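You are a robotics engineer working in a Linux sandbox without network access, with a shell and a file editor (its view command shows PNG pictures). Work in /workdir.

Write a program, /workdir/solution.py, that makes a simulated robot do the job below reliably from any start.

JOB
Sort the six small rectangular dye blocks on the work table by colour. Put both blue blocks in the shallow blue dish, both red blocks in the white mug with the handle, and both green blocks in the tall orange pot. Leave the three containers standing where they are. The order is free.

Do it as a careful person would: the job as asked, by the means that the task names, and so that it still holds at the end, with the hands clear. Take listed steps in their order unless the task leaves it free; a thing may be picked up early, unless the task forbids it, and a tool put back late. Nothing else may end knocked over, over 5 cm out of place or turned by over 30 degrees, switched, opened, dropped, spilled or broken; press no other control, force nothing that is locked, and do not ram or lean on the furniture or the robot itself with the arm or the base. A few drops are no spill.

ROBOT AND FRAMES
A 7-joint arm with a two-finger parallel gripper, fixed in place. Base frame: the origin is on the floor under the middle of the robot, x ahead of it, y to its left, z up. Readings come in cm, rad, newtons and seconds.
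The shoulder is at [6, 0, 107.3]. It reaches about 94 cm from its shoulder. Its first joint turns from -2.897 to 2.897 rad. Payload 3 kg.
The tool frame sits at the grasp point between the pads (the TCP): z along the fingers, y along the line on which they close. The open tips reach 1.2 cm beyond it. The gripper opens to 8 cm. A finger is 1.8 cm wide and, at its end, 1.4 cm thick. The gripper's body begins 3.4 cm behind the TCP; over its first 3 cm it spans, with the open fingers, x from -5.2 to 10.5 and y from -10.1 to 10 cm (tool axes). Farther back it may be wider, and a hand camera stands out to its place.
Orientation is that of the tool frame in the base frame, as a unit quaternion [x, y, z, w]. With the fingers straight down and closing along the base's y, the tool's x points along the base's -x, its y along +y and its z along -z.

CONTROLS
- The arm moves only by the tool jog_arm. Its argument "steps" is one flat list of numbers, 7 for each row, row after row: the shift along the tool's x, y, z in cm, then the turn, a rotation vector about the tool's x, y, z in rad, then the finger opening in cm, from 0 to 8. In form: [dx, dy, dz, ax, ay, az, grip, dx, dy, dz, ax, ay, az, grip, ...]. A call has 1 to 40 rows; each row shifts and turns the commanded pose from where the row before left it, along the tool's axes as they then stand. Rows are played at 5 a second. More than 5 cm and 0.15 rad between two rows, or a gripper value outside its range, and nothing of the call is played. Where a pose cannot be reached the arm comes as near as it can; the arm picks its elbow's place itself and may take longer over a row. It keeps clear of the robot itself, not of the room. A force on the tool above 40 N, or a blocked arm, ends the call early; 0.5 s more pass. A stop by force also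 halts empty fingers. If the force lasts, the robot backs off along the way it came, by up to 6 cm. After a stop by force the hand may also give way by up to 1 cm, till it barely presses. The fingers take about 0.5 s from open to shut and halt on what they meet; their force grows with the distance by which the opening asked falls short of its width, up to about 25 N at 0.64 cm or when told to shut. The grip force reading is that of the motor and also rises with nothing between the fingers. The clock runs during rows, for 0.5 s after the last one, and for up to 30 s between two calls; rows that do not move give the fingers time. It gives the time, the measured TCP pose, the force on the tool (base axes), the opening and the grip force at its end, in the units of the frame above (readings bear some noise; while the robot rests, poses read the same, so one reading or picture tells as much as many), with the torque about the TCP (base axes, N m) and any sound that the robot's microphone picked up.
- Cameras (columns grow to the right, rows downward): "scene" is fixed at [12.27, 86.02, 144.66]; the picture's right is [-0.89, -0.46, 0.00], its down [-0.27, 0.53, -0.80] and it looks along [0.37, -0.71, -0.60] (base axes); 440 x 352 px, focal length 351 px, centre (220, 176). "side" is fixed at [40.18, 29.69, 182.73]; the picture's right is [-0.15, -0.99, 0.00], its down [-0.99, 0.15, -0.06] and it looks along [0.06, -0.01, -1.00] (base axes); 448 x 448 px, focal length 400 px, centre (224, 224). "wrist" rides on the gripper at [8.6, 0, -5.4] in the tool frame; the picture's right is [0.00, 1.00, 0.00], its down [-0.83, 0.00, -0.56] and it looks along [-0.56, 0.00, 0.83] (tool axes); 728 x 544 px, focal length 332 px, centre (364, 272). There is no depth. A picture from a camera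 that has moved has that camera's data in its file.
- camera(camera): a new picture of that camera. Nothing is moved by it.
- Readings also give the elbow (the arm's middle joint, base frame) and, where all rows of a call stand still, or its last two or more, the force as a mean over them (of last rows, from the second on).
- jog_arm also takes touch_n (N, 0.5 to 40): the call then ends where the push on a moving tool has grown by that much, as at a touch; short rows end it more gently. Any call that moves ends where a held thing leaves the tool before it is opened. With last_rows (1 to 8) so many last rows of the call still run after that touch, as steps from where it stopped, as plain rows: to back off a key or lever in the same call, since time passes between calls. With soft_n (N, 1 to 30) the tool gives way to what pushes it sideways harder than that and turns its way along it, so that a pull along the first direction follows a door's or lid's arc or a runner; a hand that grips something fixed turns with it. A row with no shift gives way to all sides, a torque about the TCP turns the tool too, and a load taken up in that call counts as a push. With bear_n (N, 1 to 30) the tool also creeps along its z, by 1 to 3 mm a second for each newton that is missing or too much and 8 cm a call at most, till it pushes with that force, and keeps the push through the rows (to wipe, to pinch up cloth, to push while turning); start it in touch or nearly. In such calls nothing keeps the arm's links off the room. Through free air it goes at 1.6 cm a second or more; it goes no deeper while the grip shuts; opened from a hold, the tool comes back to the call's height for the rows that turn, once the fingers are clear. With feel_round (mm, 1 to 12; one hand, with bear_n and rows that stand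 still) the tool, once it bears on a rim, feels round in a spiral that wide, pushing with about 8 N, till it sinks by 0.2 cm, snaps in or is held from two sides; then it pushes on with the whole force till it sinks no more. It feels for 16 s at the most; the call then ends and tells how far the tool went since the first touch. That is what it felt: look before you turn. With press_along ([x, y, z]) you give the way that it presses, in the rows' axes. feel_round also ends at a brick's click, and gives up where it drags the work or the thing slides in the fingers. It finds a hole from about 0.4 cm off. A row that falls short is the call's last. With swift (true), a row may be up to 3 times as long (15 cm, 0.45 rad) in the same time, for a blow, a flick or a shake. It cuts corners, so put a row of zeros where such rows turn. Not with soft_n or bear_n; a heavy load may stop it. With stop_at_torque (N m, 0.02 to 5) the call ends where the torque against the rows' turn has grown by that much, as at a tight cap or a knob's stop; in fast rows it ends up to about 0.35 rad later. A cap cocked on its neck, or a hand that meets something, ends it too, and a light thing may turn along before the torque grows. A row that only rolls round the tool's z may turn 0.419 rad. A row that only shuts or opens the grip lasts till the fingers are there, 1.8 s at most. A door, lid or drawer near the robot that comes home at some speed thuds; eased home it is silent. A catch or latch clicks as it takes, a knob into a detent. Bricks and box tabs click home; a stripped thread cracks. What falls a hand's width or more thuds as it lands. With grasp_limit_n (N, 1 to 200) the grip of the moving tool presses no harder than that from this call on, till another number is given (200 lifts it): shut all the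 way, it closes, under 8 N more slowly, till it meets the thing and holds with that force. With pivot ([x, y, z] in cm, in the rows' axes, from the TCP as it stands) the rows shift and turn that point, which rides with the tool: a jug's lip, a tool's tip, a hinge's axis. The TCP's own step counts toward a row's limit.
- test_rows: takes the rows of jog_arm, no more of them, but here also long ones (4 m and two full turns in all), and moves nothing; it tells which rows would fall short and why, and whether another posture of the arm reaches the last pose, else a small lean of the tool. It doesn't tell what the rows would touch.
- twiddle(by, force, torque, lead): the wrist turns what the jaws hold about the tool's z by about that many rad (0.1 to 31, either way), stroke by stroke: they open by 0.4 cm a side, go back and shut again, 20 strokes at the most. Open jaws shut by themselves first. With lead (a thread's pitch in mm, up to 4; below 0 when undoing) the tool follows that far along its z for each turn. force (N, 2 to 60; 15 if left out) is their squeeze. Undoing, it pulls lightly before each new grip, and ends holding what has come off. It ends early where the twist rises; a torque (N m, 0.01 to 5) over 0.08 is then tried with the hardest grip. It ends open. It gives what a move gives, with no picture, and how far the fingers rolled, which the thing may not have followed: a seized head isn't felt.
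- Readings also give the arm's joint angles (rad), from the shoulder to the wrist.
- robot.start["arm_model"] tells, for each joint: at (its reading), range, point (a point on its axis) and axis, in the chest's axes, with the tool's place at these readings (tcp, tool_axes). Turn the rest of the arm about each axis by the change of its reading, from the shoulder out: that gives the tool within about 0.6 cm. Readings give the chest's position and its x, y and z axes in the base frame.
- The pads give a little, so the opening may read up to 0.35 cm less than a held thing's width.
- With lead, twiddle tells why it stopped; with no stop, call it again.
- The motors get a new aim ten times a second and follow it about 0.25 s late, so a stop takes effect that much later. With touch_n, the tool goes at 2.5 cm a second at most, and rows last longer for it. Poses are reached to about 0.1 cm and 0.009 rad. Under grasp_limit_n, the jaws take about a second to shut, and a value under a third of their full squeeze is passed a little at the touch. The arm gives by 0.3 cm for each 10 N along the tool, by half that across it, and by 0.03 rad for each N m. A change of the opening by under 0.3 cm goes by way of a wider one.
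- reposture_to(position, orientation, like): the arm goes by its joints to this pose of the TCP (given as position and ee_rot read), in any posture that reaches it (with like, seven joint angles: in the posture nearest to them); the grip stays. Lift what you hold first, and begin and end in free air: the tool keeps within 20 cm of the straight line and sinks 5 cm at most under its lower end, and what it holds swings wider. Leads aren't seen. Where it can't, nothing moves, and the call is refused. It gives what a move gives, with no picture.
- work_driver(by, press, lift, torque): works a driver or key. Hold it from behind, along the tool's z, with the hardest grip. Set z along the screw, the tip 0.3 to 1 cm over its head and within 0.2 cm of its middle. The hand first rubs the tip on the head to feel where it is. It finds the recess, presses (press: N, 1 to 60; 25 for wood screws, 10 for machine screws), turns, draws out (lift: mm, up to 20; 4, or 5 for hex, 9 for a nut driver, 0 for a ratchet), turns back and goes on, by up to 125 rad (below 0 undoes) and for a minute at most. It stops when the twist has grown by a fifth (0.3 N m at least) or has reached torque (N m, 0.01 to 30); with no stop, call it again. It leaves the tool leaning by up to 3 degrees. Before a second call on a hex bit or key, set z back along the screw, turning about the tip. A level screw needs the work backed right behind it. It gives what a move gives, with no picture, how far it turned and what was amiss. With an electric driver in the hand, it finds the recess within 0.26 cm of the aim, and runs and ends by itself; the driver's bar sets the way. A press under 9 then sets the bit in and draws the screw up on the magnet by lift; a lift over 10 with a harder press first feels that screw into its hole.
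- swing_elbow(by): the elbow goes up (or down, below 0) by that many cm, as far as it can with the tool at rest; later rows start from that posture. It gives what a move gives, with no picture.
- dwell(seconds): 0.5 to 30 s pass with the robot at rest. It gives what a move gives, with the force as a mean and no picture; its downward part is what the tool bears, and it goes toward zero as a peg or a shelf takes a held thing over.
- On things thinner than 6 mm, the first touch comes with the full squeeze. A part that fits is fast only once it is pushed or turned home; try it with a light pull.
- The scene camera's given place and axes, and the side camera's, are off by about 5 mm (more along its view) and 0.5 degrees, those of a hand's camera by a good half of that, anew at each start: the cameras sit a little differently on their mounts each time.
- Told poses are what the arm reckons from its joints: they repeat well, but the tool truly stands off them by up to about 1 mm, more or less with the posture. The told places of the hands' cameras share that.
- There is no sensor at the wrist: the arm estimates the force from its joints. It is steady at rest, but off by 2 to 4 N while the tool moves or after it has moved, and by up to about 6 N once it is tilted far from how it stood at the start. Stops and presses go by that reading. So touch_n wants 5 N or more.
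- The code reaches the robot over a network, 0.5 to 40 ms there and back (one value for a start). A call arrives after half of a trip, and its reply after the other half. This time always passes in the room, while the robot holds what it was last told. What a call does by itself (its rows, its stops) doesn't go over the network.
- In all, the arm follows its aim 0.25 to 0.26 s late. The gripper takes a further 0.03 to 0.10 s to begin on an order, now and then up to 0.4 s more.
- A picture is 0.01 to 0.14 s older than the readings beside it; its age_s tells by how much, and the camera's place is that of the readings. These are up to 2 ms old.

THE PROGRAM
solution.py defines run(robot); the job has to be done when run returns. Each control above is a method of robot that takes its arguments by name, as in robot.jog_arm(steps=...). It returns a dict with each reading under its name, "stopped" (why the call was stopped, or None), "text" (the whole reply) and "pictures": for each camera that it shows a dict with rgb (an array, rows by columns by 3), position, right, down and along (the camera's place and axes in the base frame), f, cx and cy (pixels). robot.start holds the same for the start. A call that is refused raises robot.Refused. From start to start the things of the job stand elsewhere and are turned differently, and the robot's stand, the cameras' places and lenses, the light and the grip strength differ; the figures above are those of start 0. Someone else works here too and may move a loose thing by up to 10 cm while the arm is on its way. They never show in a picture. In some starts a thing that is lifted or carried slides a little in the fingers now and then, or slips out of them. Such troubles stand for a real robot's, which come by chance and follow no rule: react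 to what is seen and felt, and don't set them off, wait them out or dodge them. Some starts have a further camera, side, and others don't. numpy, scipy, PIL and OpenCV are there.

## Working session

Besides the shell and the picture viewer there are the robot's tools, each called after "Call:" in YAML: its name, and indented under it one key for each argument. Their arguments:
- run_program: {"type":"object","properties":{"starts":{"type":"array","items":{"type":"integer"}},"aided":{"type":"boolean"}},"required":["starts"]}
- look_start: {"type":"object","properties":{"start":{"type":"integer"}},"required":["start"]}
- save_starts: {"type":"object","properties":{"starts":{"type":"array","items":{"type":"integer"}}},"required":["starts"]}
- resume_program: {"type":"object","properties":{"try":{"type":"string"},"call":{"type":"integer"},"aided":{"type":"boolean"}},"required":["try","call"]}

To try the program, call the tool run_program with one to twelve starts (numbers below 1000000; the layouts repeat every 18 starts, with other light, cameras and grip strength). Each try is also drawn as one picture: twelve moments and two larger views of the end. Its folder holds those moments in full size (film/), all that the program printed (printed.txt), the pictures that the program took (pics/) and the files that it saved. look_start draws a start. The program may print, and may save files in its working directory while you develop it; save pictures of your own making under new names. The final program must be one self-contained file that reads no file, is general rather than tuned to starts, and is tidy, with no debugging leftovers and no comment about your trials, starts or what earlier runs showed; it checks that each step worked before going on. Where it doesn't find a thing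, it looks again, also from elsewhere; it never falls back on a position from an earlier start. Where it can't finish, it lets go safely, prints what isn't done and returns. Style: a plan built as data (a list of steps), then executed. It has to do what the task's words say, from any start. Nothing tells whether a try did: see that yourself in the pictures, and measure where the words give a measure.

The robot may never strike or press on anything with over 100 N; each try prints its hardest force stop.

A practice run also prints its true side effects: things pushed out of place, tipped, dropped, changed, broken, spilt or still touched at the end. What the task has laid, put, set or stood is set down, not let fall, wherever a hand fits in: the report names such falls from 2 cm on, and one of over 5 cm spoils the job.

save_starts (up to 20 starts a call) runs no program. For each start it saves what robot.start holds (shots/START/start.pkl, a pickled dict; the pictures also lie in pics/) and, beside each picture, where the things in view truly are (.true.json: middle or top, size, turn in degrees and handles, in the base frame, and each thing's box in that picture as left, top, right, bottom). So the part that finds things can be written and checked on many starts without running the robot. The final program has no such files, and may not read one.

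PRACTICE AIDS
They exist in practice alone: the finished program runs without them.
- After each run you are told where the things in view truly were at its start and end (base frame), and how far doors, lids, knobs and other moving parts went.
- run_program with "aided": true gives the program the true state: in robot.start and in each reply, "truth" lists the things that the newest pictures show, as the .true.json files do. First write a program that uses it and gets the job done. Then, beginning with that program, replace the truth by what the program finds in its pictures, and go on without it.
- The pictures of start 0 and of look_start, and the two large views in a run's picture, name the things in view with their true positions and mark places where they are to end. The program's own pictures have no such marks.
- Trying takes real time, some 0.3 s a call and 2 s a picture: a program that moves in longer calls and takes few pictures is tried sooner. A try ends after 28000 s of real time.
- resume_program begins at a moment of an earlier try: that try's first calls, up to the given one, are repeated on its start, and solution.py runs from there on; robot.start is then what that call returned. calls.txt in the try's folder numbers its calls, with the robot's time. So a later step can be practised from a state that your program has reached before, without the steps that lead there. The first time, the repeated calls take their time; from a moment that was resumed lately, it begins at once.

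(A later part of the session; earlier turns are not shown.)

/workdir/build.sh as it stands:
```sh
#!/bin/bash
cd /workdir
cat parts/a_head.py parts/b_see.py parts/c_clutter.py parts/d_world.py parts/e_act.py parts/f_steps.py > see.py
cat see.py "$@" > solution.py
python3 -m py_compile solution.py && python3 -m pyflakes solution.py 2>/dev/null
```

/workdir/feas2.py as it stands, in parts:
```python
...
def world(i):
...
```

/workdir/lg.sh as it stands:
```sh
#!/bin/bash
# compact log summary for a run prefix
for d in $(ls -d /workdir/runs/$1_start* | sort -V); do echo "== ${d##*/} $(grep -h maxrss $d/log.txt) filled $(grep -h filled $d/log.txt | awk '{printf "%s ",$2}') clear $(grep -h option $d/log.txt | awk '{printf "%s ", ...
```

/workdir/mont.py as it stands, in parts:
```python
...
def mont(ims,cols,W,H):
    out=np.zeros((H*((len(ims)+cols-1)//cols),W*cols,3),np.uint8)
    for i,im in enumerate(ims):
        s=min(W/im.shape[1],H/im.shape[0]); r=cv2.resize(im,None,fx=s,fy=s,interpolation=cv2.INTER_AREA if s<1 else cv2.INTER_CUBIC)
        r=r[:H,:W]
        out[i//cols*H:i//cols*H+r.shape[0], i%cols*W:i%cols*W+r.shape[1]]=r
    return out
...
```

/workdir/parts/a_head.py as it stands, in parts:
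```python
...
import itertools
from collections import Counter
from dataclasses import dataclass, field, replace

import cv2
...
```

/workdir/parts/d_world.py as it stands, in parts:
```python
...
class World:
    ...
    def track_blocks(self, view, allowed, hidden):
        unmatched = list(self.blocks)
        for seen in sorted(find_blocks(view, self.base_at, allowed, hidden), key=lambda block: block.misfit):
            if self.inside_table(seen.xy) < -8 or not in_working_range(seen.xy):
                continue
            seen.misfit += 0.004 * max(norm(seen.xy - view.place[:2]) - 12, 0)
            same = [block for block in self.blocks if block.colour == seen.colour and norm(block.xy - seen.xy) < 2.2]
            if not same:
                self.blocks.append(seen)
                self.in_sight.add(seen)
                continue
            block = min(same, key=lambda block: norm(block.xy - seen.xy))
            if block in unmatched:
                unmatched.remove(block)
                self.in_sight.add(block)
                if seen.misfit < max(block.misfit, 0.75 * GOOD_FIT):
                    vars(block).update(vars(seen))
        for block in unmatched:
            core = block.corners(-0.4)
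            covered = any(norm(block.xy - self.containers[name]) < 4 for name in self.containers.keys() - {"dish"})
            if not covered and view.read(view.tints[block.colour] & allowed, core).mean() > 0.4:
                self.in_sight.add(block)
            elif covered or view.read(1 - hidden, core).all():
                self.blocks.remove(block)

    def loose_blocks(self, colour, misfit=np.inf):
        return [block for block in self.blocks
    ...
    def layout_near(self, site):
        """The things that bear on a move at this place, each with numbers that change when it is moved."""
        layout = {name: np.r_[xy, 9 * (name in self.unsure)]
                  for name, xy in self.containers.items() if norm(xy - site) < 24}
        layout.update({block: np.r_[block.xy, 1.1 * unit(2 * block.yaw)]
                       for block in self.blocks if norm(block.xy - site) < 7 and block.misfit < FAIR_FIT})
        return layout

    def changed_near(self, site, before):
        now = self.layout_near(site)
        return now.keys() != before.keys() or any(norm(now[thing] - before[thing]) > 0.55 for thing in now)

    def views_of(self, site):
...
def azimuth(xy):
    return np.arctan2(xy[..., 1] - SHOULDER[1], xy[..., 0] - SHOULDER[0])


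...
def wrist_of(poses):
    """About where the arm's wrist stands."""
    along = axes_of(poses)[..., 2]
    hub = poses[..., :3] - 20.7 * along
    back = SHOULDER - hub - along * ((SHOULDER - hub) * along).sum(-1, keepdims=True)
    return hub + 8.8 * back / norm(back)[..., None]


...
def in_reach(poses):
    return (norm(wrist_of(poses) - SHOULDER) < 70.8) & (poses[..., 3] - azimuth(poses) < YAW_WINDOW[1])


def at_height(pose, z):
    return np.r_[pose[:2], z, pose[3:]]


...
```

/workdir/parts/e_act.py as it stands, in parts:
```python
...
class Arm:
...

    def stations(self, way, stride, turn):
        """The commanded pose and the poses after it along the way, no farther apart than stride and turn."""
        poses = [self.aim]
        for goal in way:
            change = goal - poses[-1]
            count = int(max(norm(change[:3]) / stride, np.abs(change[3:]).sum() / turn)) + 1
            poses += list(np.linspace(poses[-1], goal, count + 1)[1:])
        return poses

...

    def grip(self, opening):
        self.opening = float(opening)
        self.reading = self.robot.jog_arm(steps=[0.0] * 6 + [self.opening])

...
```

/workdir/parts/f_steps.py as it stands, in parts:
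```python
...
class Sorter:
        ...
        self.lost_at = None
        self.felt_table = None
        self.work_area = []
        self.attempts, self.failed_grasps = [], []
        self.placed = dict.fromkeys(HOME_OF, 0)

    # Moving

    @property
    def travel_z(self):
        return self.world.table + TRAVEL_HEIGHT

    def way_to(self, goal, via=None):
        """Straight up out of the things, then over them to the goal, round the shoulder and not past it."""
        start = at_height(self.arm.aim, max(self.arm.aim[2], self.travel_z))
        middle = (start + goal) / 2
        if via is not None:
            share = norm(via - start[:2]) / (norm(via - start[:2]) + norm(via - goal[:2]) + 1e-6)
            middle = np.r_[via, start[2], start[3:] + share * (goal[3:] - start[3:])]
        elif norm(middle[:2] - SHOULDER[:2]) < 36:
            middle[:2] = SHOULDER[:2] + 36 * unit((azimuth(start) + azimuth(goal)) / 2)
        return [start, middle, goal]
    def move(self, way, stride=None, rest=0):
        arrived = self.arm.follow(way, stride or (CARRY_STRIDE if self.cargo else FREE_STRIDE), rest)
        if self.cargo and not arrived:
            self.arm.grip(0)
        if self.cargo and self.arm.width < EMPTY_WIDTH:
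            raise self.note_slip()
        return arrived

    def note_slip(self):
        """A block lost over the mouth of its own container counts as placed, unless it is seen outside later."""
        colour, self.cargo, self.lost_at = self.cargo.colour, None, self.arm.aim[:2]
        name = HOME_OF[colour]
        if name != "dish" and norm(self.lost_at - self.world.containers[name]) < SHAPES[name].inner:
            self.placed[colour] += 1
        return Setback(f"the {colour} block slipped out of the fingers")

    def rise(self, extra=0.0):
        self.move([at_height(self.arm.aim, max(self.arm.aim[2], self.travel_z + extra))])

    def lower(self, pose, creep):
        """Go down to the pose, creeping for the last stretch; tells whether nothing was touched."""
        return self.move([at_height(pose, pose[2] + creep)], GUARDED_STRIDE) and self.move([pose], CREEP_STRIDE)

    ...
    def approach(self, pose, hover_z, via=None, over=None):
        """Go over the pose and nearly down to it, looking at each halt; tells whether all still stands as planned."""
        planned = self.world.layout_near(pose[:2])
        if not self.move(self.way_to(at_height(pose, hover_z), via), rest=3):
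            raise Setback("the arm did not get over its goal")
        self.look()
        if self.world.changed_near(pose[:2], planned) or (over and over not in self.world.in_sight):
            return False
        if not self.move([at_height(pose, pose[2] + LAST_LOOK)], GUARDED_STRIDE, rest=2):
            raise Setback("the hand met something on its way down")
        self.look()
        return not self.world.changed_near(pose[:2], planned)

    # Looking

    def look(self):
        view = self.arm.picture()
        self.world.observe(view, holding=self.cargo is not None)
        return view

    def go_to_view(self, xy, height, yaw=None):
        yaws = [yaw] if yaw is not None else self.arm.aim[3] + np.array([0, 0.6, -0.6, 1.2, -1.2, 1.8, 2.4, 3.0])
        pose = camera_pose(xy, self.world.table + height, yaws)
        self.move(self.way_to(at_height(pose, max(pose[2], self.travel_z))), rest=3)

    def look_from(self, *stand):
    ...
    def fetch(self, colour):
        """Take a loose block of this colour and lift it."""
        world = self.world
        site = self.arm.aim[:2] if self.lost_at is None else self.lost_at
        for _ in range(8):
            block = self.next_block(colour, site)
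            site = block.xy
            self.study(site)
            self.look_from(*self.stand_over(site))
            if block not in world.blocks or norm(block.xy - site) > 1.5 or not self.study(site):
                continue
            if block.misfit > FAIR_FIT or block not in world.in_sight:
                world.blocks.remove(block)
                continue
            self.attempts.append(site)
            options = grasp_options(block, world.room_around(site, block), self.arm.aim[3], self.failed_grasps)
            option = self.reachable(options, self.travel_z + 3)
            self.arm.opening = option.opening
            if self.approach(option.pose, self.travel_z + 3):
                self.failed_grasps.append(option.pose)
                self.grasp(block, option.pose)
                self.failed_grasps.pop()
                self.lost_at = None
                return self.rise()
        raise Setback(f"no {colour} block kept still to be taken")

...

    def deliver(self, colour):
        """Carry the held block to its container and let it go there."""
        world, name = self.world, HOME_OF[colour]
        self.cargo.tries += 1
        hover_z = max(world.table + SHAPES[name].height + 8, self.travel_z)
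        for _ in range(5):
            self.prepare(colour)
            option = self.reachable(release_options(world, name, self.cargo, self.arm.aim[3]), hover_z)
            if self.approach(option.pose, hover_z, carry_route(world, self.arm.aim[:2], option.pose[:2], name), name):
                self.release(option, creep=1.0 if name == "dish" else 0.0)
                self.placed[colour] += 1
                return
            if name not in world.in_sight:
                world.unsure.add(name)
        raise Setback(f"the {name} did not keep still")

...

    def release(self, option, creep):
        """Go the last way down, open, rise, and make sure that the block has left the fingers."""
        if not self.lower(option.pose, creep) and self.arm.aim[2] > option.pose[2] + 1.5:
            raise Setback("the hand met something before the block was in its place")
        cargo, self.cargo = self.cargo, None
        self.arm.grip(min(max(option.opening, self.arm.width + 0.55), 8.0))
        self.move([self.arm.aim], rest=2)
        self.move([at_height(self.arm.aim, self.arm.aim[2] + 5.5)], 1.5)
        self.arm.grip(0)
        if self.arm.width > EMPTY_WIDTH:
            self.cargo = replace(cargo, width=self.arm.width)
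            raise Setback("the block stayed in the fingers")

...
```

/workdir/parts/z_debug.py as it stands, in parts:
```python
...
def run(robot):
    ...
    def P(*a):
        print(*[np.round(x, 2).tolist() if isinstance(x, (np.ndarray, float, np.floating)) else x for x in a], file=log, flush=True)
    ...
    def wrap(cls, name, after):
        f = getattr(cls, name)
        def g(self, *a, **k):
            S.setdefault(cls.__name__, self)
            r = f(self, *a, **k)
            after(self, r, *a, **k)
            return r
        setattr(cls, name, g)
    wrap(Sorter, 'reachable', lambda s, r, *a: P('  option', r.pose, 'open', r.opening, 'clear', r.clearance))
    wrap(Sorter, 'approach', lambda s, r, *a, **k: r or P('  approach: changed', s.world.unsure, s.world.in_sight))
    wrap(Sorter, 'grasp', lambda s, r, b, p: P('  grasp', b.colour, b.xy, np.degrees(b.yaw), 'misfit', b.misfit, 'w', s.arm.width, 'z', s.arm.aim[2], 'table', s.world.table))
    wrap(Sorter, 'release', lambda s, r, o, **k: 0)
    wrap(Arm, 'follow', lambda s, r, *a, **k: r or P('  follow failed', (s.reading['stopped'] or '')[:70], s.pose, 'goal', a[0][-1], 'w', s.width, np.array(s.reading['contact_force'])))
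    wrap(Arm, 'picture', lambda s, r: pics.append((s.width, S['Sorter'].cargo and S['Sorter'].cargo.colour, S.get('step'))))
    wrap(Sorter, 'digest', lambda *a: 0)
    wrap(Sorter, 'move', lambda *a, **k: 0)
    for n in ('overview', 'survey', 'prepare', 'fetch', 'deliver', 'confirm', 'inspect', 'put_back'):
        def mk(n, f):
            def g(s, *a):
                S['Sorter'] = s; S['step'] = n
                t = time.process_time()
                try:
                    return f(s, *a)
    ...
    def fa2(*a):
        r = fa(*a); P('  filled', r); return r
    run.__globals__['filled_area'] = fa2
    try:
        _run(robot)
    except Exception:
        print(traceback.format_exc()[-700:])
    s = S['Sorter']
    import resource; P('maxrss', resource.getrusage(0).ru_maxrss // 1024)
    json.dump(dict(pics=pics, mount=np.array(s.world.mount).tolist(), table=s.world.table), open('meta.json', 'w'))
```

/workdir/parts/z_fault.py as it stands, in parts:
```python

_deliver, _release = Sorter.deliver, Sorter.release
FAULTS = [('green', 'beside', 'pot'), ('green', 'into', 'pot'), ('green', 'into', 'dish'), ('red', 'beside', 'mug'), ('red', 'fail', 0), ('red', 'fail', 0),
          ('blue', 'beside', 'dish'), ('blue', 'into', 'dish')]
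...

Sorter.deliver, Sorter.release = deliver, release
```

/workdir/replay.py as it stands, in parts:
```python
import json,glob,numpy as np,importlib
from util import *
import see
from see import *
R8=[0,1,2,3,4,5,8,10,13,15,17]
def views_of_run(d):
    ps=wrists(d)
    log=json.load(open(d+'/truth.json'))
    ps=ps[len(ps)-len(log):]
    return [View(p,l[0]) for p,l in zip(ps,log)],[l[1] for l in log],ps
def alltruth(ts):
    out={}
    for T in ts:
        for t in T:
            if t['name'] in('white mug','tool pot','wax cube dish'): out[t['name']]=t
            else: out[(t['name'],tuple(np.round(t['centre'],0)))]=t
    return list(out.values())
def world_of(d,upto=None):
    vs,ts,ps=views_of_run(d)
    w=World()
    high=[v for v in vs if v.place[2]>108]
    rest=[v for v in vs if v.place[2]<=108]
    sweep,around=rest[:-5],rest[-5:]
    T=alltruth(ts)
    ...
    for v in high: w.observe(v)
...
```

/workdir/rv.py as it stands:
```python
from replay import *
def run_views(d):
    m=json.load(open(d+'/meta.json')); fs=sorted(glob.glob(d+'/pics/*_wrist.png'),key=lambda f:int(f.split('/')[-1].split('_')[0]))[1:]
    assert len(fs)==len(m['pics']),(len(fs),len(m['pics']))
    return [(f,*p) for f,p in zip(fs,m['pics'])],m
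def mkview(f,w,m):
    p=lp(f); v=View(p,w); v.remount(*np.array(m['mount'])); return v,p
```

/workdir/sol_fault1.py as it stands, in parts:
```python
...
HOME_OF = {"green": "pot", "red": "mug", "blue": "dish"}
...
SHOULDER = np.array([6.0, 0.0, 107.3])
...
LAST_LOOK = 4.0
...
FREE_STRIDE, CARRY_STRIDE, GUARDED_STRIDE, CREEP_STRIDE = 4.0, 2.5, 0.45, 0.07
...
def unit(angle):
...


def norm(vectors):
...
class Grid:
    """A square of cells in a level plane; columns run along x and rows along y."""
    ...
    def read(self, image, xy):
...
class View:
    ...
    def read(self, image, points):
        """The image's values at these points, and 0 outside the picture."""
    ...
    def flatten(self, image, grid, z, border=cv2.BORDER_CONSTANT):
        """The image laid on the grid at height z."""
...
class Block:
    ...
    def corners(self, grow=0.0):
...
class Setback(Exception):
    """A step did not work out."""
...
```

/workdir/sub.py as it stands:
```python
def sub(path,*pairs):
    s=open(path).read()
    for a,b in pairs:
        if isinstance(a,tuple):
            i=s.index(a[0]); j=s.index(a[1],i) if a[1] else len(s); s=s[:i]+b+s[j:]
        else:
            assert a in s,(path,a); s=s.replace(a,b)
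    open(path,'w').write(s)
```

```bash
cd /workdir && python3 - <<'E'
from sub import sub
sub('parts/d_world.py',
("""            core = block.corners(-0.4)
            covered = any(norm(block.xy - self.containers[name]) < 4 for name in self.containers.keys() - {"dish"})
            if not covered and view.read(view.tints[block.colour] & allowed, core).mean() > 0.4:
                self.in_sight.add(block)
            elif covered or view.read(1 - hidden, core).all():
                self.blocks.remove(block)
""","""            core = block.corners(-0.4)
            covered = any(norm(block.xy - self.containers[name]) < 4 for name in self.containers.keys() - {"dish"})
            screens = [hidden] + [view.tints[colour] for colour in HOME_OF if colour != block.colour]
            if not covered and view.read(view.tints[block.colour] & allowed, core).mean() > 0.4:
                self.in_sight.add(block)
            elif covered or all(view.read(1 - screen, core).all() for screen in screens):
                self.blocks.remove(block)
"""),
("""        now = self.layout_near(site)
        return now.keys() != before.keys() or any(norm(now[thing] - before[thing]) > 0.55 for thing in now)
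""","""        \"\"\"Whether a thing has come near this place, has been moved there, or has gone from the place itself.\"\"\"
        now = self.layout_near(site)
        return (any(thing not in before or norm(now[thing] - before[thing]) > 0.55 for thing in now)
                or any(thing not in now and norm(before[thing][:2] - site) < 1.8 for thing in before))
"""))
sub('parts/f_steps.py',
("""        if name != "dish" and norm(self.lost_at""","""        if norm(self.lost_at"""),
(("""        planned = self.world.layout_near(pose[:2])
""","""    # Looking"""),"""        planned = self.world.layout_near(pose[:2])
        for way, stride in ((self.way_to(at_height(pose, hover_z), via), None),
                            ([at_height(pose, pose[2] + LAST_LOOK)], GUARDED_STRIDE)):
            if not self.move(way, stride, rest=3):
                raise Setback("the hand did not get over its goal")
            self.look()
            if self.world.changed_near(pose[:2], planned) or (over and over not in self.world.in_sight):
                return False
        return True

"""),
("""            if self.approach(option.pose, self.travel_z + 3):
                self.failed_grasps.append(option.pose)
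                self.grasp""","""            self.failed_grasps.append(option.pose)
            if self.approach(option.pose, self.travel_z + 3):
                self.grasp"""))
E
cat > parts/z_stress.py <<'E'


def run(robot):
    s = Sorter(robot); s.world.table = 76.0
    rng = np.random.default_rng(int(robot.start['position'][0] * 100))
    log = open('log.txt', 'w')
    fails = 0
    for k in range(120):
        xy = SHOULDER[:2] + rng.uniform(40, 72) * unit(rng.uniform(0.1, 1.3))
        pose = np.r_[xy, rng.uniform(93, 105), azimuth(xy) + rng.uniform(-1.6, 3.1), rng.uniform(-.44, .5), 0]
        if not in_reach(pose[None])[0]: continue
        ok = s.move(s.way_to(pose), rest=2)
        fails += not ok
        r = s.arm.reading
        print(k, ok, np.round(pose, 1), 'rw', round(norm(wrist_of(pose)[:2] - SHOULDER[:2])), r['joint angles'], r['elbow'], file=log)
    print('fails', fails)
E
./build.sh parts/z_stress.py
```

```text
(no output)
```

Call:
run_program:
  starts: [13]
  aided: true

```text
start 13: the program ran to its end; ended at 527 s after 121 calls; force stops 0; side effects: none; picture: runs/016_start13/film.png
truly, at the start (base frame, cm): dye block middle [46.1, 57.6, 76.6], turned -142.0 degrees; white mug middle [42.8, 45.8, 80.7], turned 148.0 degrees; dye block middle [55.0, 23.9, 76.6], turned 157.0 degrees; dye block middle [37.7, 37.6, 76.6], turned -23.0 degrees; wax cube dish middle [59.7, 34.3, 77.1], turned -133.0 degrees; dye block middle [60.9, 15.7, 76.6], turned 83.0 degrees; dye block middle [46.5, 29.6, 76.6], turned 88.0 degrees; tool pot middle [78.7, 15.7, 81.8], turned 52.0 degrees; dye block middle [28.6, 50.4, 76.6], turned -135.0 degrees
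truly, at the end (base frame, cm): dye block middle [46.1, 57.6, 76.6], turned -142.0 degrees; white mug middle [42.8, 45.8, 80.7], turned 148.0 degrees; dye block middle [55.0, 23.9, 76.6], turned 157.0 degrees; dye block middle [37.7, 37.6, 76.6], turned -23.0 degrees; wax cube dish middle [59.7, 34.3, 77.1], turned -133.0 degrees; dye block middle [60.9, 15.7, 76.6], turned 83.0 degrees; dye block middle [46.5, 29.6, 76.6], turned 88.0 degrees; tool pot middle [78.7, 15.7, 81.8], turned 52.0 degrees; dye block middle [28.6, 50.4, 76.6], turned -135.0 degrees; tabbed wick middle [55.8, 55.3, 79.0], turned -45.0 degrees; tabbed wick middle [51.8, 60.6, 79.0], turned -45.0 degrees; tabbed wick middle [56.6, 59.6, 79.0], turned -45.0 degrees; fluted tart mould middle [49.1, 66.1, 77.0], turned -45.0 degrees; tabbed wick middle [55.8, 61.9, 79.0], turned -45.0 degrees; fluted tart mould middle [43.5, 71.8, 77.0], turned -45.0 degrees; wick centring bar middle [62.6, 61.2, 76.1], turned -40.0 degrees
truly, parts that move: stain remover spray trigger turns from 0 (shut) to 20 (open) degrees: -0 at the start, -0 to -0 on the way, -0 at the end
fails 2
```

```bash
cd /workdir && python3 - <<'E'
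import re,numpy as np
for l in open('runs/016_start13/log.txt'):
    a=re.findall(r'\[[^]]*\]',l); j=eval(a[1]); e=eval(a[2]); p=np.array(a[0][1:-1].split(),float)
    k=int(l.split()[0])
    print(k,l.split()[1][0],l.split('rw')[1].split()[0],np.round([j[0]-np.arctan2(p[1],p[0]-6),j[1],j[2]],1),round(e[2]),end=' | ' if k%3<2 else '\n')
E
```

```text
0 T 44 [ 0.2  0.1 -0.2] 138 | 1 T 57 [-0.3  0.4  0.3] 134 | 2 T 57 [ 0.2  0.4 -0.3] 133
3 T 35 [ 0.  -0.3  0.1] 140 | 4 T 43 [ 0.3 -0.  -0.2] 139 | 5 T 34 [ 0.5 -0.4 -0.5] 139
6 T 46 [ 0.6  0.2 -0.6] 137 | 7 T 40 [ 0.2 -0.1 -0.2] 139 | 8 T 47 [ 0.6  0.1 -0.6] 138
9 T 40 [ 0.3  0.  -0.2] 139 | 10 T 58 [ 0.4  0.5 -0.4] 132 | 11 T 34 [ 0.5 -0.2 -0.5] 140
12 T 34 [-0.2 -0.4  0.3] 140 | 13 T 26 [ 0.  -0.3 -0. ] 140 | 14 T 29 [-0.3 -0.3  0.3] 140
15 T 43 [-0.3 -0.   0.3] 139 | 16 T 34 [-0.3 -0.3  0.3] 140 | 17 T 32 [-0.4 -0.3  0.4] 140
18 T 45 [-0.2  0.1  0.2] 138 | 19 T 51 [-0.1  0.3  0.1] 136 | 20 T 39 [-0.4 -0.   0.5] 139
21 T 58 [-0.4  0.4  0.5] 133 | 22 T 51 [-0.6  0.3  0.6] 136 | 23 T 52 [-0.2  0.3  0.3] 135
24 T 47 [ 0.1  0.1 -0.2] 138 | 25 T 48 [-0.3  0.1  0.3] 138 | 26 T 45 [-0. -0.  0.] 139
27 T 65 [-0.1  0.7  0.3] 127 | 28 T 40 [-0.1 -0.1  0.2] 140 | 29 T 50 [-0.4  0.3  0.4] 136
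30 T 50 [-0.3  0.2  0.3] 136 | 31 T 55 [-0.3  0.3  0.3] 135 | 32 T 64 [ 0.   0.7 -0.1] 127
33 T 40 [-0.4  0.   0.3] 139 | 34 T 36 [-0.3 -0.2  0.3] 140 | 35 T 32 [-0.5 -0.2  0.6] 140
36 T 39 [-0.3 -0.1  0.2] 140 | 37 T 50 [-0.3  0.3  0.4] 136 | 38 T 30 [-0.  -0.3  0.1] 140
39 T 48 [-0.2  0.2  0.2] 136 | 40 T 41 [-0.3  0.   0.4] 138 | 41 T 41 [ 0. -0.  0.] 139
42 T 50 [-0.1  0.2  0.1] 136 | 43 T 55 [ 0.1  0.3 -0.2] 134 | 44 T 52 [-0.2  0.3  0.2] 135
45 T 60 [-0.1  0.5  0.2] 132 | 46 T 54 [-0.2  0.4  0.2] 133 | 47 T 55 [-0.3  0.3  0.2] 135
48 T 39 [-0.  -0.1  0. ] 140 | 49 T 47 [-0.1  0.   0.1] 139 | 50 T 60 [-0.5  0.6  0.6] 130
51 T 47 [-0.2  0.1  0.2] 138 | 52 T 43 [ 0.2  0.1 -0.2] 138 | 53 T 40 [-0.1  0.   0.1] 139
54 T 41 [ 0.2 -0.  -0.2] 139 | 55 T 58 [-0.2  0.4  0.2] 133 | 56 T 39 [ 0.  -0.2  0. ] 140
57 T 50 [-0.1  0.2  0.1] 136 | 58 T 41 [-0.2 -0.1  0. ] 140 | 59 T 42 [ 0.5 -0.1 -0.6] 139
60 T 59 [ 0.7  0.7 -0.8] 129 | 61 T 34 [ 0.4 -0.2 -0.4] 140 | 62 T 47 [ 0.5  0.1 -0.4] 138
63 T 56 [ 0.5  0.4 -0.5] 133 | 64 T 38 [ 0.4 -0.2 -0.3] 140 | 65 T 51 [ 0.6  0.4 -0.6] 134
66 T 54 [ 0.7  0.4 -0.7] 134 | 67 T 63 [ 0.6  0.7 -0.9] 127 | 68 T 56 [ 0.3  0.4 -0.4] 134
69 T 65 [ 0.5  0.8 -0.8] 124 | 70 T 68 [ 0.4  1.  -0.8] 118 | 71 T 44 [ 1.4  0.5 -1.5] 135
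72 T 40 [ 1.7  0.8 -1.6] 131 | 73 T 38 [ 1.8  0.3 -1.8] 138 | 74 F 35 [ 1.6  0.7 -1.8] 132
75 F 28 [ 2.5  0.7 -1.8] 132 | 76 T 59 [ 0.9  1.1 -1.4] 120 | 77 T 39 [ 0.9 -0.1 -0.8] 139
78 T 56 [ 0.8  0.5 -0.9] 133 | 79 T 59 [ 0.7  0.8 -1. ] 127 | 80 T 39 [ 1.4 -0.5 -1.4] 136
81 T 55 [ 1.1  0.7 -1.2] 130 | 82 T 57 [ 0.9  0.7 -1. ] 128 | 83 T 44 [ 0.9  0.  -0.7] 139
84 T 57 [ 0.9  0.7 -1.1] 130 | 85 T 47 [ 0.8  0.4 -0.8] 135 | 86 T 50 [ 0.6  0.3 -0.7] 136
87 T 35 [ 0.9 -0.2 -0.9] 139 | 88 T 66 [ 0.4  0.8 -0.7] 125 | 89 T 28 [ 0.6 -0.4 -0.6] 139
90 T 47 [ 1.2  0.2 -1.3] 138 | 91 T 47 [ 1.2  0.7 -1.2] 131 | 92 T 35 [ 0.4 -0.3 -0.4] 140
93 T 53 [ 0.6  0.4 -0.7] 134 | 94 T 41 [ 0.2 -0.1 -0.3] 140 | 95 T 41 [ 0.4  0.1 -0.4] 138
96 T 50 [ 0.4  0.3 -0.5] 135 | 97 T 44 [ 0.9  0.2 -1. ] 137 | 98 T 37 [ 0.6  0.  -0.6] 139
99 T 49 [ 0.8  0.2 -0.8] 137 | 100 T 52 [ 0.7  0.4 -0.7] 133 | 101 T 58 [ 0.5  0.4 -0.5] 133
102 T 53 [ 0.2  0.4 -0.2] 134 | 103 T 47 [ 0.2  0.1 -0.3] 138 | 104 T 48 [ 0.6  0.1 -0.5] 138
105 T 50 [ 0.3  0.2 -0.3] 137 | 106 T 53 [ 0.6  0.3 -0.7] 135 | 107 T 51 [ 0.6  0.2 -0.5] 137
108 T 57 [ 0.4  0.5 -0.5] 132 | 109 T 38 [ 0.8 -0.1 -0.7] 139 | 110 T 68 [ 0.2  0.8 -0.4] 123
111 T 39 [ 0.6 -0.1 -0.6] 139 | 112 T 45 [-0.1  0.   0. ] 138 | 113 T 58 [-0.2  0.4  0.2] 133
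114 T 58 [ 0.2  0.4 -0.2] 133 | 115 T 30 [ 0.2 -0.2 -0.1] 140 | 116 T 29 [ 0.3 -0.3 -0.3] 140
117 T 51 [ 0.5  0.3 -0.4] 136 | 118 T 39 [ 0.5 -0.1 -0.5] 140 | 119 T 42 [ 0.3  0.  -0.3] 139
```

```bash
cd /workdir && python3 - <<'E'
s=open('parts/z_stress.py').read()
s=s.replace("""    print('fails'""","""        if abs(r['joint angles'][2]) > 0.5:
            t = r['time_s']
            try:
                r2 = robot.swing_elbow(by=20)
                print('   SWING', np.round(r['joint angles'][:3], 2), '->', np.round(r2['joint angles'][:3], 2), round(r2['time_s'] - t, 1), np.round(np.subtract(r2['position'], r['position']), 2), file=log)
                s.arm.reading = r2
            except robot.Refused as e:
                print('   SWING refused', np.round(r['joint angles'][:3], 2), str(e)[:90], file=log)
    print('fails'""")
open('parts/z_stress2.py','w').write(s)
E
./build.sh parts/z_stress2.py
```

```text
(no output)
```

Call:
run_program:
  starts: [13]
  aided: true

```text
start 13: the program ran to its end; ended at 541 s after 133 calls; force stops 0; side effects: none; picture: runs/017_start13/film.png
truly, at the start (base frame, cm): dye block middle [46.1, 57.6, 76.6], turned -142.0 degrees; white mug middle [42.8, 45.8, 80.7], turned 148.0 degrees; dye block middle [55.0, 23.9, 76.6], turned 157.0 degrees; dye block middle [37.7, 37.6, 76.6], turned -23.0 degrees; wax cube dish middle [59.7, 34.3, 77.1], turned -133.0 degrees; dye block middle [60.9, 15.7, 76.6], turned 83.0 degrees; dye block middle [46.5, 29.6, 76.6], turned 88.0 degrees; tool pot middle [78.7, 15.7, 81.8], turned 52.0 degrees; dye block middle [28.6, 50.4, 76.6], turned -135.0 degrees
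truly, at the end (base frame, cm): dye block middle [46.1, 57.6, 76.6], turned -142.0 degrees; white mug middle [42.8, 45.8, 80.7], turned 148.0 degrees; dye block middle [55.0, 23.9, 76.6], turned 157.0 degrees; dye block middle [37.7, 37.6, 76.6], turned -23.0 degrees; wax cube dish middle [59.7, 34.3, 77.1], turned -133.0 degrees; dye block middle [60.9, 15.7, 76.6], turned 83.0 degrees; dye block middle [46.5, 29.6, 76.6], turned 88.0 degrees; tool pot middle [78.7, 15.7, 81.8], turned 52.0 degrees; dye block middle [28.6, 50.4, 76.6], turned -135.0 degrees; tabbed wick middle [55.8, 55.3, 79.0], turned -45.0 degrees; tabbed wick middle [51.8, 60.6, 79.0], turned -45.0 degrees; tabbed wick middle [56.6, 59.6, 79.0], turned -45.0 degrees; fluted tart mould middle [49.1, 66.1, 77.0], turned -45.0 degrees; tabbed wick middle [55.8, 61.9, 79.0], turned -45.0 degrees; fluted tart mould middle [43.5, 71.8, 77.0], turned -45.0 degrees; wick centring bar middle [62.6, 61.2, 76.1], turned -40.0 degrees
truly, parts that move: stain remover spray trigger turns from 0 (shut) to 20 (open) degrees: -0 at the start, -0 to -0 on the way, -0 at the end
fails 0
```

```bash
cd /workdir && grep SWING runs/017_start13/log.txt | head -50
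```

```text
   SWING [ 0.92 -0.37 -0.51] -> [ 0.6  -0.33 -0.2 ] 1.3 [ 0.    0.02 -0.01]
   SWING [ 0.68 -0.42  0.64] -> [ 0.83 -0.39  0.49] 1.0 [-0.01 -0.01 -0.01]
   SWING [-0.21 -0.32  0.61] -> [ 0.18 -0.27  0.17] 1.4 [0.01 0.01 0.01]
   SWING [ 1.06 -0.12 -0.82] -> [ 1.06 -0.12 -0.82] 0.8 [ 0.   -0.01  0.  ]
   SWING [ 1.43  0.79 -1.02] -> [ 0.89  0.52 -0.31] 1.6 [ 0.02 -0.03  0.08]
   SWING [ 0.95  0.05 -0.58] -> [ 0.95  0.05 -0.58] 0.9 [ 0.02 -0.01 -0.01]
   SWING [ 0.94 -0.04 -0.55] -> [ 0.94 -0.04 -0.55] 0.8 [0. 0. 0.]
   SWING [ 1.53 -0.12 -0.71] -> [ 1.53 -0.12 -0.71] 0.8 [0.   0.   0.01]
   SWING [ 1.89 -0.21 -0.66] -> [ 1.89 -0.21 -0.66] 0.8 [ 0.01 -0.01  0.  ]
   SWING [ 1.04 -0.57 -0.58] -> [ 0.51 -0.49 -0.07] 1.4 [ 0.   -0.01  0.01]
   SWING [0.46 0.04 0.56] -> [0.46 0.04 0.56] 0.8 [ 0.01 -0.01  0.  ]
   SWING [0.2  0.52 0.75] -> [0.35 0.46 0.57] 1.1 [0.   0.04 0.08]
```

```bash
cd /workdir && python3 - <<'E'
from sub import sub
sub('parts/a_head.py',("from collections import Counter\n","from collections import Counter\nfrom contextlib import suppress\n"))
sub('parts/e_act.py',
("""    def stations(self""","""    @property
    def twist(self):
        \"\"\"The third joint, which tells how far the elbow has drifted aside.\"\"\"
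        return abs(self.reading["joint angles"][2])

    def stations(self"""),
("""    def grip(self""","""    def raise_elbow(self):
        with suppress(self.robot.Refused):
            self.reading = self.robot.swing_elbow(by=30)

    def untwist(self):
        \"\"\"Take the same pose again, with the elbow upright.\"\"\"
        upright = [float(azimuth(self.aim)), 0.3, 0.0, 1.8, 0.0, 1.4, self.reading["joint angles"][6]]
        with suppress(self.robot.Refused):
            self.reading = self.robot.reposture_to(position=self.reading["position"],
                                                   orientation=self.reading["ee_rot"], like=upright)
        self.aim = self.pose

    def grip(self"""))
sub('parts/f_steps.py',
("""    def lower(self, pose""","""    def travel(self, pose):
        \"\"\"Go to a pose in free air, and bring the elbow back before its drift runs a joint against its end.\"\"\"
        self.move(self.way_to(pose), rest=3)
        if self.arm.twist > 0.5:
            self.arm.raise_elbow()
        if self.arm.twist > 1.3:
            self.rise(extra=14)
            self.arm.untwist()
            self.move(self.way_to(pose), rest=3)

    def lower(self, pose"""),
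("""        self.move(self.way_to(at_height(pose, max(pose[2], self.travel_z))), rest=3)
""","""        self.travel(at_height(pose, max(pose[2], self.travel_z)))
"""))
sub('parts/z_debug.py',
("""    wrap(Sorter, 'digest'""","""    wrap(Arm, 'untwist', lambda s, r: P('  untwist failed?', s.reading['joint angles']))
    tw = [0, 0]
    wrap(Arm, 'follow', lambda s, r, *a, **k: tw.__setitem__(0, max(tw[0], s.twist)))
    wrap(Arm, 'raise_elbow', lambda s, r: tw.__setitem__(1, tw[1] + 1))
    wrap(Sorter, 'digest'"""),
("""ru_maxrss // 1024)""","""ru_maxrss // 1024, 'twist', tw)"""),
("""s.world.unsure, s.world.in_sight))""","""s.world.unsure, [x if isinstance(x, str) else (x.colour, *np.round(x.xy, 1).tolist()) for x in s.world.in_sight], 'z', s.arm.aim[2]))"""))
sub('parts/z_fault.py',
(("FAULTS = ","\n\ndef deliver"),"""FAULTS = [('green', 'beside', 'pot'), ('green', 'into', 'dish'), ('red', 'beside', 'mug'), ('red', 'into', 'mug'), ('blue', 'beside', 'mug'), ('blue', 'beside', 'dish')]
"""),
(("def release(s","Sorter.deliver, Sorter"),"""_survey = Sorter.survey


def survey(s):
    _survey(s)
    s.travel(np.r_[SHOULDER[:2] + 45 * unit(azimuth(s.world.middle)), 110, azimuth(s.world.middle), 0, 0])
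    r = s.arm.reading
    j = list(r['joint angles']); j[0] += j[2] - 1.9; j[2] = 1.9
    s.arm.reading = s.robot.reposture_to(position=r['position'], orientation=r['ee_rot'], like=j)
    print('twisted', s.arm.reading['joint angles'])


"""),
("Sorter.deliver, Sorter.release = deliver, release","Sorter.deliver, Sorter.survey = deliver, survey"))
E
./build.sh parts/z_fault.py parts/z_debug.py; echo built
```

```text
built
```

Call:
run_program:
  starts: [13,4]
  aided: true

```text
start 13: the program ran to its end; ended at 659 s after 393 calls; force stops 0; side effects: none; picture: runs/018_start13/film.png
truly, at the start (base frame, cm): dye block middle [46.1, 57.6, 76.6], turned -142.0 degrees; white mug middle [42.8, 45.8, 80.7], turned 148.0 degrees; dye block middle [55.0, 23.9, 76.6], turned 157.0 degrees; dye block middle [37.7, 37.6, 76.6], turned -23.0 degrees; wax cube dish middle [59.7, 34.3, 77.1], turned -133.0 degrees; dye block middle [60.9, 15.7, 76.6], turned 83.0 degrees; dye block middle [46.5, 29.6, 76.6], turned 88.0 degrees; tool pot middle [78.7, 15.7, 81.8], turned 52.0 degrees; dye block middle [28.6, 50.4, 76.6], turned -135.0 degrees
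truly, at the end (base frame, cm): dye block middle [43.9, 45.4, 77.2], turned 67.0 degrees; white mug middle [42.8, 45.8, 80.7], turned 148.0 degrees; dye block middle [42.9, 44.3, 78.4], turned 25.0 degrees; dye block middle [61.7, 35.4, 77.0], turned -14.0 degrees; wax cube dish middle [59.7, 34.3, 77.1], turned -133.0 degrees; dye block middle [57.9, 35.4, 77.0], turned 67.0 degrees; dye block middle [78.3, 15.4, 78.4], turned 17.0 degrees; tool pot middle [78.8, 15.6, 81.8], turned 52.0 degrees; dye block middle [78.7, 15.5, 77.2], turned 46.0 degrees; stain remover spray trigger middle [111.6, 0.7, 94.0], turned to -0.0 degrees (shut 0.0, open 20.0); scouring sponge middle [104.6, 9.9, 77.6]; paper towel middle [83.7, 42.2, 76.0], its own corners [[68.9, 43.8, 76.0], [82.1, 27.4, 76.0], [98.4, 40.6, 76.0], [85.3, 57.0, 76.0]], 100% lying open; stain remover spray middle [114.6, 1.5, 87.2], turned 15.0 degrees; small dosing cup middle [110.9, 31.7, 78.2], turned -105.0 degrees; silicone mat middle [107.8, 37.0, 76.1], turned -105.0 degrees
truly, parts that move: stain remover spray trigger turns from 0 (shut) to 20 (open) degrees: -0 at the start, -0 to -0 on the way, -0 at the end
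twisted [-0.674, -0.867, 1.091, 2.272, 0.757, 1.419, -0.613]
Setback in deliver: the green block slipped out of the fingers
Setback in deliver: the green block slipped out of the fingers
Setback in deliver: the red block slipped out of the fingers
Setback in deliver: the red block slipped out of the fingers
Setback in deliver: the blue block slipped out of the fingers
Setback in deliver: the blue block slipped out of the fingers
All six blocks are sorted

start 4: the program ran to its end; ended at 662 s after 395 calls; force stops 0; side effects: none; picture: runs/018_start4/film.png
truly, at the start (base frame, cm): dye block middle [39.7, 42.6, 76.6], turned -41.0 degrees; white mug middle [47.8, 46.1, 80.7], turned -39.0 degrees; dye block middle [55.9, 16.6, 76.6], turned -58.0 degrees; dye block middle [44.1, 31.3, 76.6], turned -63.0 degrees; wax cube dish middle [66.5, 30.4, 77.1], turned -35.0 degrees; dye block middle [68.7, 5.5, 76.6], turned 97.0 degrees; dye block middle [51.8, 30.5, 76.6], turned 18.0 degrees; tool pot middle [79.8, 15.8, 81.8], turned -39.0 degrees; dye block middle [38.4, 55.4, 76.6], turned -83.0 degrees
truly, at the end (base frame, cm): dye block middle [47.3, 47.8, 77.2], turned 174.0 degrees; white mug middle [48.2, 46.4, 80.7], turned -23.0 degrees; dye block middle [46.1, 46.0, 78.2], turned -149.0 degrees; dye block middle [64.9, 33.1, 77.0], turned -150.0 degrees; wax cube dish middle [66.5, 30.4, 77.1], turned -35.0 degrees; dye block middle [68.5, 29.3, 77.0], turned -9.0 degrees; dye block middle [79.7, 15.5, 78.4], turned -103.0 degrees; tool pot middle [79.8, 15.8, 81.8], turned -39.0 degrees; dye block middle [79.7, 15.8, 77.2], turned -134.0 degrees; scouring sponge middle [104.6, 9.9, 77.6]; stain remover spray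 middle [114.6, 1.5, 87.2], turned 15.0 degrees; paper towel middle [83.7, 42.2, 76.0], its own corners [[68.9, 43.8, 76.0], [82.1, 27.4, 76.0], [98.4, 40.6, 76.0], [85.3, 57.0, 76.0]], 100% lying open; small dosing cup middle [110.9, 31.7, 78.2], turned -105.0 degrees
truly, parts that move: stain remover spray trigger turns from 0 (shut) to 20 (open) degrees: -0 at the start, -0 to -0 on the way, -0 at the end
twisted [-0.752, -0.77, 1.066, 2.292, 0.677, 1.346, -0.548]
Setback in deliver: the green block slipped out of the fingers
Setback in deliver: the green block slipped out of the fingers
Setback in deliver: the red block slipped out of the fingers
Setback in deliver: the red block slipped out of the fingers
Setback in deliver: the blue block slipped out of the fingers
Setback in deliver: the blue block slipped out of the fingers
All six blocks are sorted
```

```bash
cd /workdir && ./lg.sh 018 | sed -e 's/the force on the tool changed.*as[ked]* \[/[/'
```

```text
== 018_start4 maxrss 365 twist [2.36, 4] filled 10.51 11.64 15.42 8.77 16.54  clear 2.2 2.0 1.68 0.76 0.5 1.45 0.76 2.89 1.18 0.55 0.7 2.37 2.37 0.55 0.91 1.03 0.76 
  untwist failed? [0.489, 0.157, 0.124, 1.902, 0.223, 1.272, 0.845]
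  follow failed stopped in row 13: [51.69, 30.49, 77.24, 1.91, 0.0, -0.0] goal [51.73, 30.52, 76.67, 1.91, 0.0, 0.0] w 4.81 [1.7, 0.2, -1.2]
SETBACK the green block slipped out of the fingers
SETBACK the green block slipped out of the fingers
  approach: changed set() [('blue', 68.6, 5.4), ('green', 74.7, 5.4), ('red', 55.8, 16.7), ('blue', 44.0, 31.3), ('red', 39.7, 42.6)] z 81.66
SETBACK the red block slipped out of the fingers
SETBACK the red block slipped out of the fingers
SETBACK the blue block slipped out of the fingers
SETBACK the blue block slipped out of the fingers
  follow failed stopped in row 14: [65.42, 32.07, 79.1, -1.03, 0.5, 0.0] goal [65.35, 32.17, 78.61, -1.03, 0.5, 0.0] w 3.37 [1.0, -2.1, 0.7]
== 018_start13 maxrss 366 twist [2.414, 11] filled 9.93 11.25 12.27 7.65 15.98  clear 2.75 2.0 1.82 0.76 0.43 0.76 1.68 0.9 0.76 0.76 1.58 3.0 1.18 0.91 0.91 0.76 
  untwist failed? [-1.728, -0.017, 2.377, 2.093, 0.262, 1.232, 0.808]
  untwist failed? [0.494, -0.068, 0.133, 2.168, 0.103, 1.323, 0.26]
  follow failed stopped in row 10: [46.62, 29.58, 77.26, 1.52, 0.0, 0.0] goal [46.58, 29.57, 76.5, 1.52, 0.0, 0.0] w 3.76 [-1.5, -2.2, 1.9]
SETBACK the green block slipped out of the fingers
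SETBACK the green block slipped out of the fingers
SETBACK the red block slipped out of the fingers
SETBACK the red block slipped out of the fingers
SETBACK the blue block slipped out of the fingers
SETBACK the blue block slipped out of the fingers
```

```bash
cd /workdir && sed -e 's/ dish \[.*//' -e 's/the force on the tool changed.*as[ked]* \[/[/' runs/018_start4/log.txt | cut -c1-170 | sed -n 8,70p
```

```text
SETBACK the green block slipped out of the fingers
deliver green t 108.4 cpu 0.01 pics 24 mug [46.95, 46.8]
  option [38.31, 55.44, 77.54, 1.56, 0.17, 0.0] open 4.0 clear 2.0
  grasp green [38.32, 55.32] 96.0 misfit 0.04 w 2.44 z 77.54 table 75.99
fetch green t 144.7 cpu 3.47 pics 32 mug [46.92, 46.82]
SETBACK the green block slipped out of the fingers
deliver green t 155.1 cpu 0.01 pics 32 mug [46.92, 46.82]
  option [66.5, 30.55, 77.79, 0.81, 0.0, 0.0] open 3.75 clear 1.68
  grasp green [66.53, 30.5] 42.0 misfit 0.06 w 2.44 z 77.74 table 75.99
fetch green t 195.3 cpu 3.94 pics 41 mug [46.9, 46.82]
  option [79.75, 15.84, 86.49, 0.81, 0.0, 0.0] open 2.99 clear 0.76
deliver green t 211.2 cpu 1.84 pics 43 mug [46.9, 46.82]
  filled 10.51
confirm green t 214.9 cpu 0.15 pics 44 mug [46.9, 46.82]
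  option [78.55, 7.94, 77.67, 1.71, -0.44, 0.0] open 4.75 clear 0.5
  approach: changed set() [('blue', 68.6, 5.4), ('green', 74.7, 5.4), ('red', 55.8, 16.7), ('blue', 44.0, 31.3), ('red', 39.7, 42.6)] z 81.66
  option [74.76, 5.34, 77.59, 1.96, -0.26, 0.0] open 3.75 clear 1.45
  grasp green [74.74, 5.38] 114.0 misfit 0.06 w 2.41 z 77.59 table 75.99
fetch green t 268.4 cpu 6.27 pics 56 mug [46.9, 46.82]
  option [79.79, 15.97, 86.49, 1.33, 0.0, 0.0] open 2.96 clear 0.76
deliver green t 284.1 cpu 1.82 pics 58 mug [46.9, 46.82]
  filled 11.64
confirm green t 287.0 cpu 0.14 pics 59 mug [46.9, 46.82]
  option [55.87, 16.66, 77.39, 2.15, 0.0, 0.0] open 3.75 clear 2.89
  grasp red [55.88, 16.63] 123.0 misfit 0.05 w 2.41 z 77.42 table 75.99
fetch red t 324.0 cpu 4.05 pics 67 mug [46.9, 46.82]
SETBACK the red block slipped out of the fingers
deliver red t 330.6 cpu 0.01 pics 67 mug [46.9, 46.82]
  option [39.45, 42.35, 77.7, 4.01, 0.79, 0.0] open 4.75 clear 1.18
  grasp red [39.61, 42.55] 139.5 misfit 0.05 w 3.44 z 77.68 table 75.99
fetch red t 369.2 cpu 4.42 pics 75 mug [46.9, 46.8]
SETBACK the red block slipped out of the fingers
deliver red t 380.1 cpu 0.01 pics 75 mug [46.9, 46.8]
  option [51.44, 39.92, 77.7, -1.01, 0.79, -0.0] open 6.25 clear 0.55
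  grasp red [51.12, 40.5] 58.5 misfit 0.05 w 4.07 z 77.72 table 75.99
fetch red t 421.1 cpu 4.36 pics 83 mug [46.88, 46.78]
  option [46.79, 46.93, 85.19, -1.0, 0.0, 0.0] open 4.62 clear 0.7
deliver red t 436.4 cpu 1.85 pics 85 mug [46.94, 46.85]
  filled 15.42
confirm red t 439.0 cpu 0.14 pics 86 mug [47.06, 46.79]
  option [44.07, 31.3, 77.39, 2.02, 0.0, 0.0] open 3.75 clear 2.37
  grasp blue [44.09, 31.26] 115.5 misfit 0.04 w 2.41 z 77.44 table 75.99
fetch blue t 472.4 cpu 4.05 pics 94 mug [47.09, 46.82]
SETBACK the blue block slipped out of the fingers
deliver blue t 478.4 cpu 0.01 pics 94 mug [47.09, 46.82]
  option [68.61, 5.43, 77.47, 1.68, -0.09, 0.0] open 3.75 clear 2.37
  grasp blue [68.59, 5.44] 96.0 misfit 0.04 w 2.41 z 77.45 table 75.99
fetch blue t 514.6 cpu 4.01 pics 102 mug [47.09, 46.82]
SETBACK the blue block slipped out of the fingers
deliver blue t 523.1 cpu 0.01 pics 102 mug [47.09, 46.82]
  option [51.53, 39.92, 77.7, -1.01, 0.79, -0.0] open 6.25 clear 0.55
  grasp blue [51.24, 40.48] 58.5 misfit 0.05 w 4.07 z 77.71 table 75.99
fetch blue t 546.5 cpu 1.99 pics 105 mug [47.09, 46.82]
  option [65.35, 32.17, 78.61, -1.03, 0.5, 0.0] open 4.87 clear 0.91
  follow failed stopped in row 14: [65.42, 32.07, 79.1, -1.03, 0.5, 0.0] goal [65.35, 32.17, 78.61, -1.03, 0.5, 0.0] w 3.37 [1.0, -2.1, 0.7]
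deliver blue t 566.5 cpu 2.19 pics 107 mug [47.09, 46.82]
  filled 8.77
confirm blue t 568.8 cpu 0.14 pics 108 mug [47.09, 46.82]
  option [64.0, 21.09, 77.39, 0.63, 0.0, 0.0] open 3.75 clear 1.03
  grasp blue [64.63, 21.54] 37.5 misfit 0.05 w 2.41 z 77.39 table 75.99
fetch blue t 604.1 cpu 4.21 pics 116 mug [47.09, 46.82]
  option [67.62, 29.38, 77.84, -0.16, 0.0, 0.0] open 3.21 clear 0.76
deliver blue t 623.6 cpu 1.84 pics 118 mug [47.09, 46.82]
```

```bash
cd /workdir && python3 - <<'E'
from rv import *
P,m=run_views('runs/018_start4')
ims=[]
for k in (74,80,81,82,83,84,85,86,102,103,104,106):
    v,p=mkview(P[k][0],P[k][1],m)
    if k in (82,84,104,106,74): im=p['rgb'][...,::-1].copy()
    else: im=v.flatten(p['rgb'],Grid((48,44.5),11,20),82.)[::-1,:,::-1].copy()
    cv2.putText(im,str(k),(10,40),0,1.2,(0,0,255),2); ims.append(im)
cv2.imwrite('v/a.png',mont(ims,4,440,400))
E
```

```text
(no output)
```

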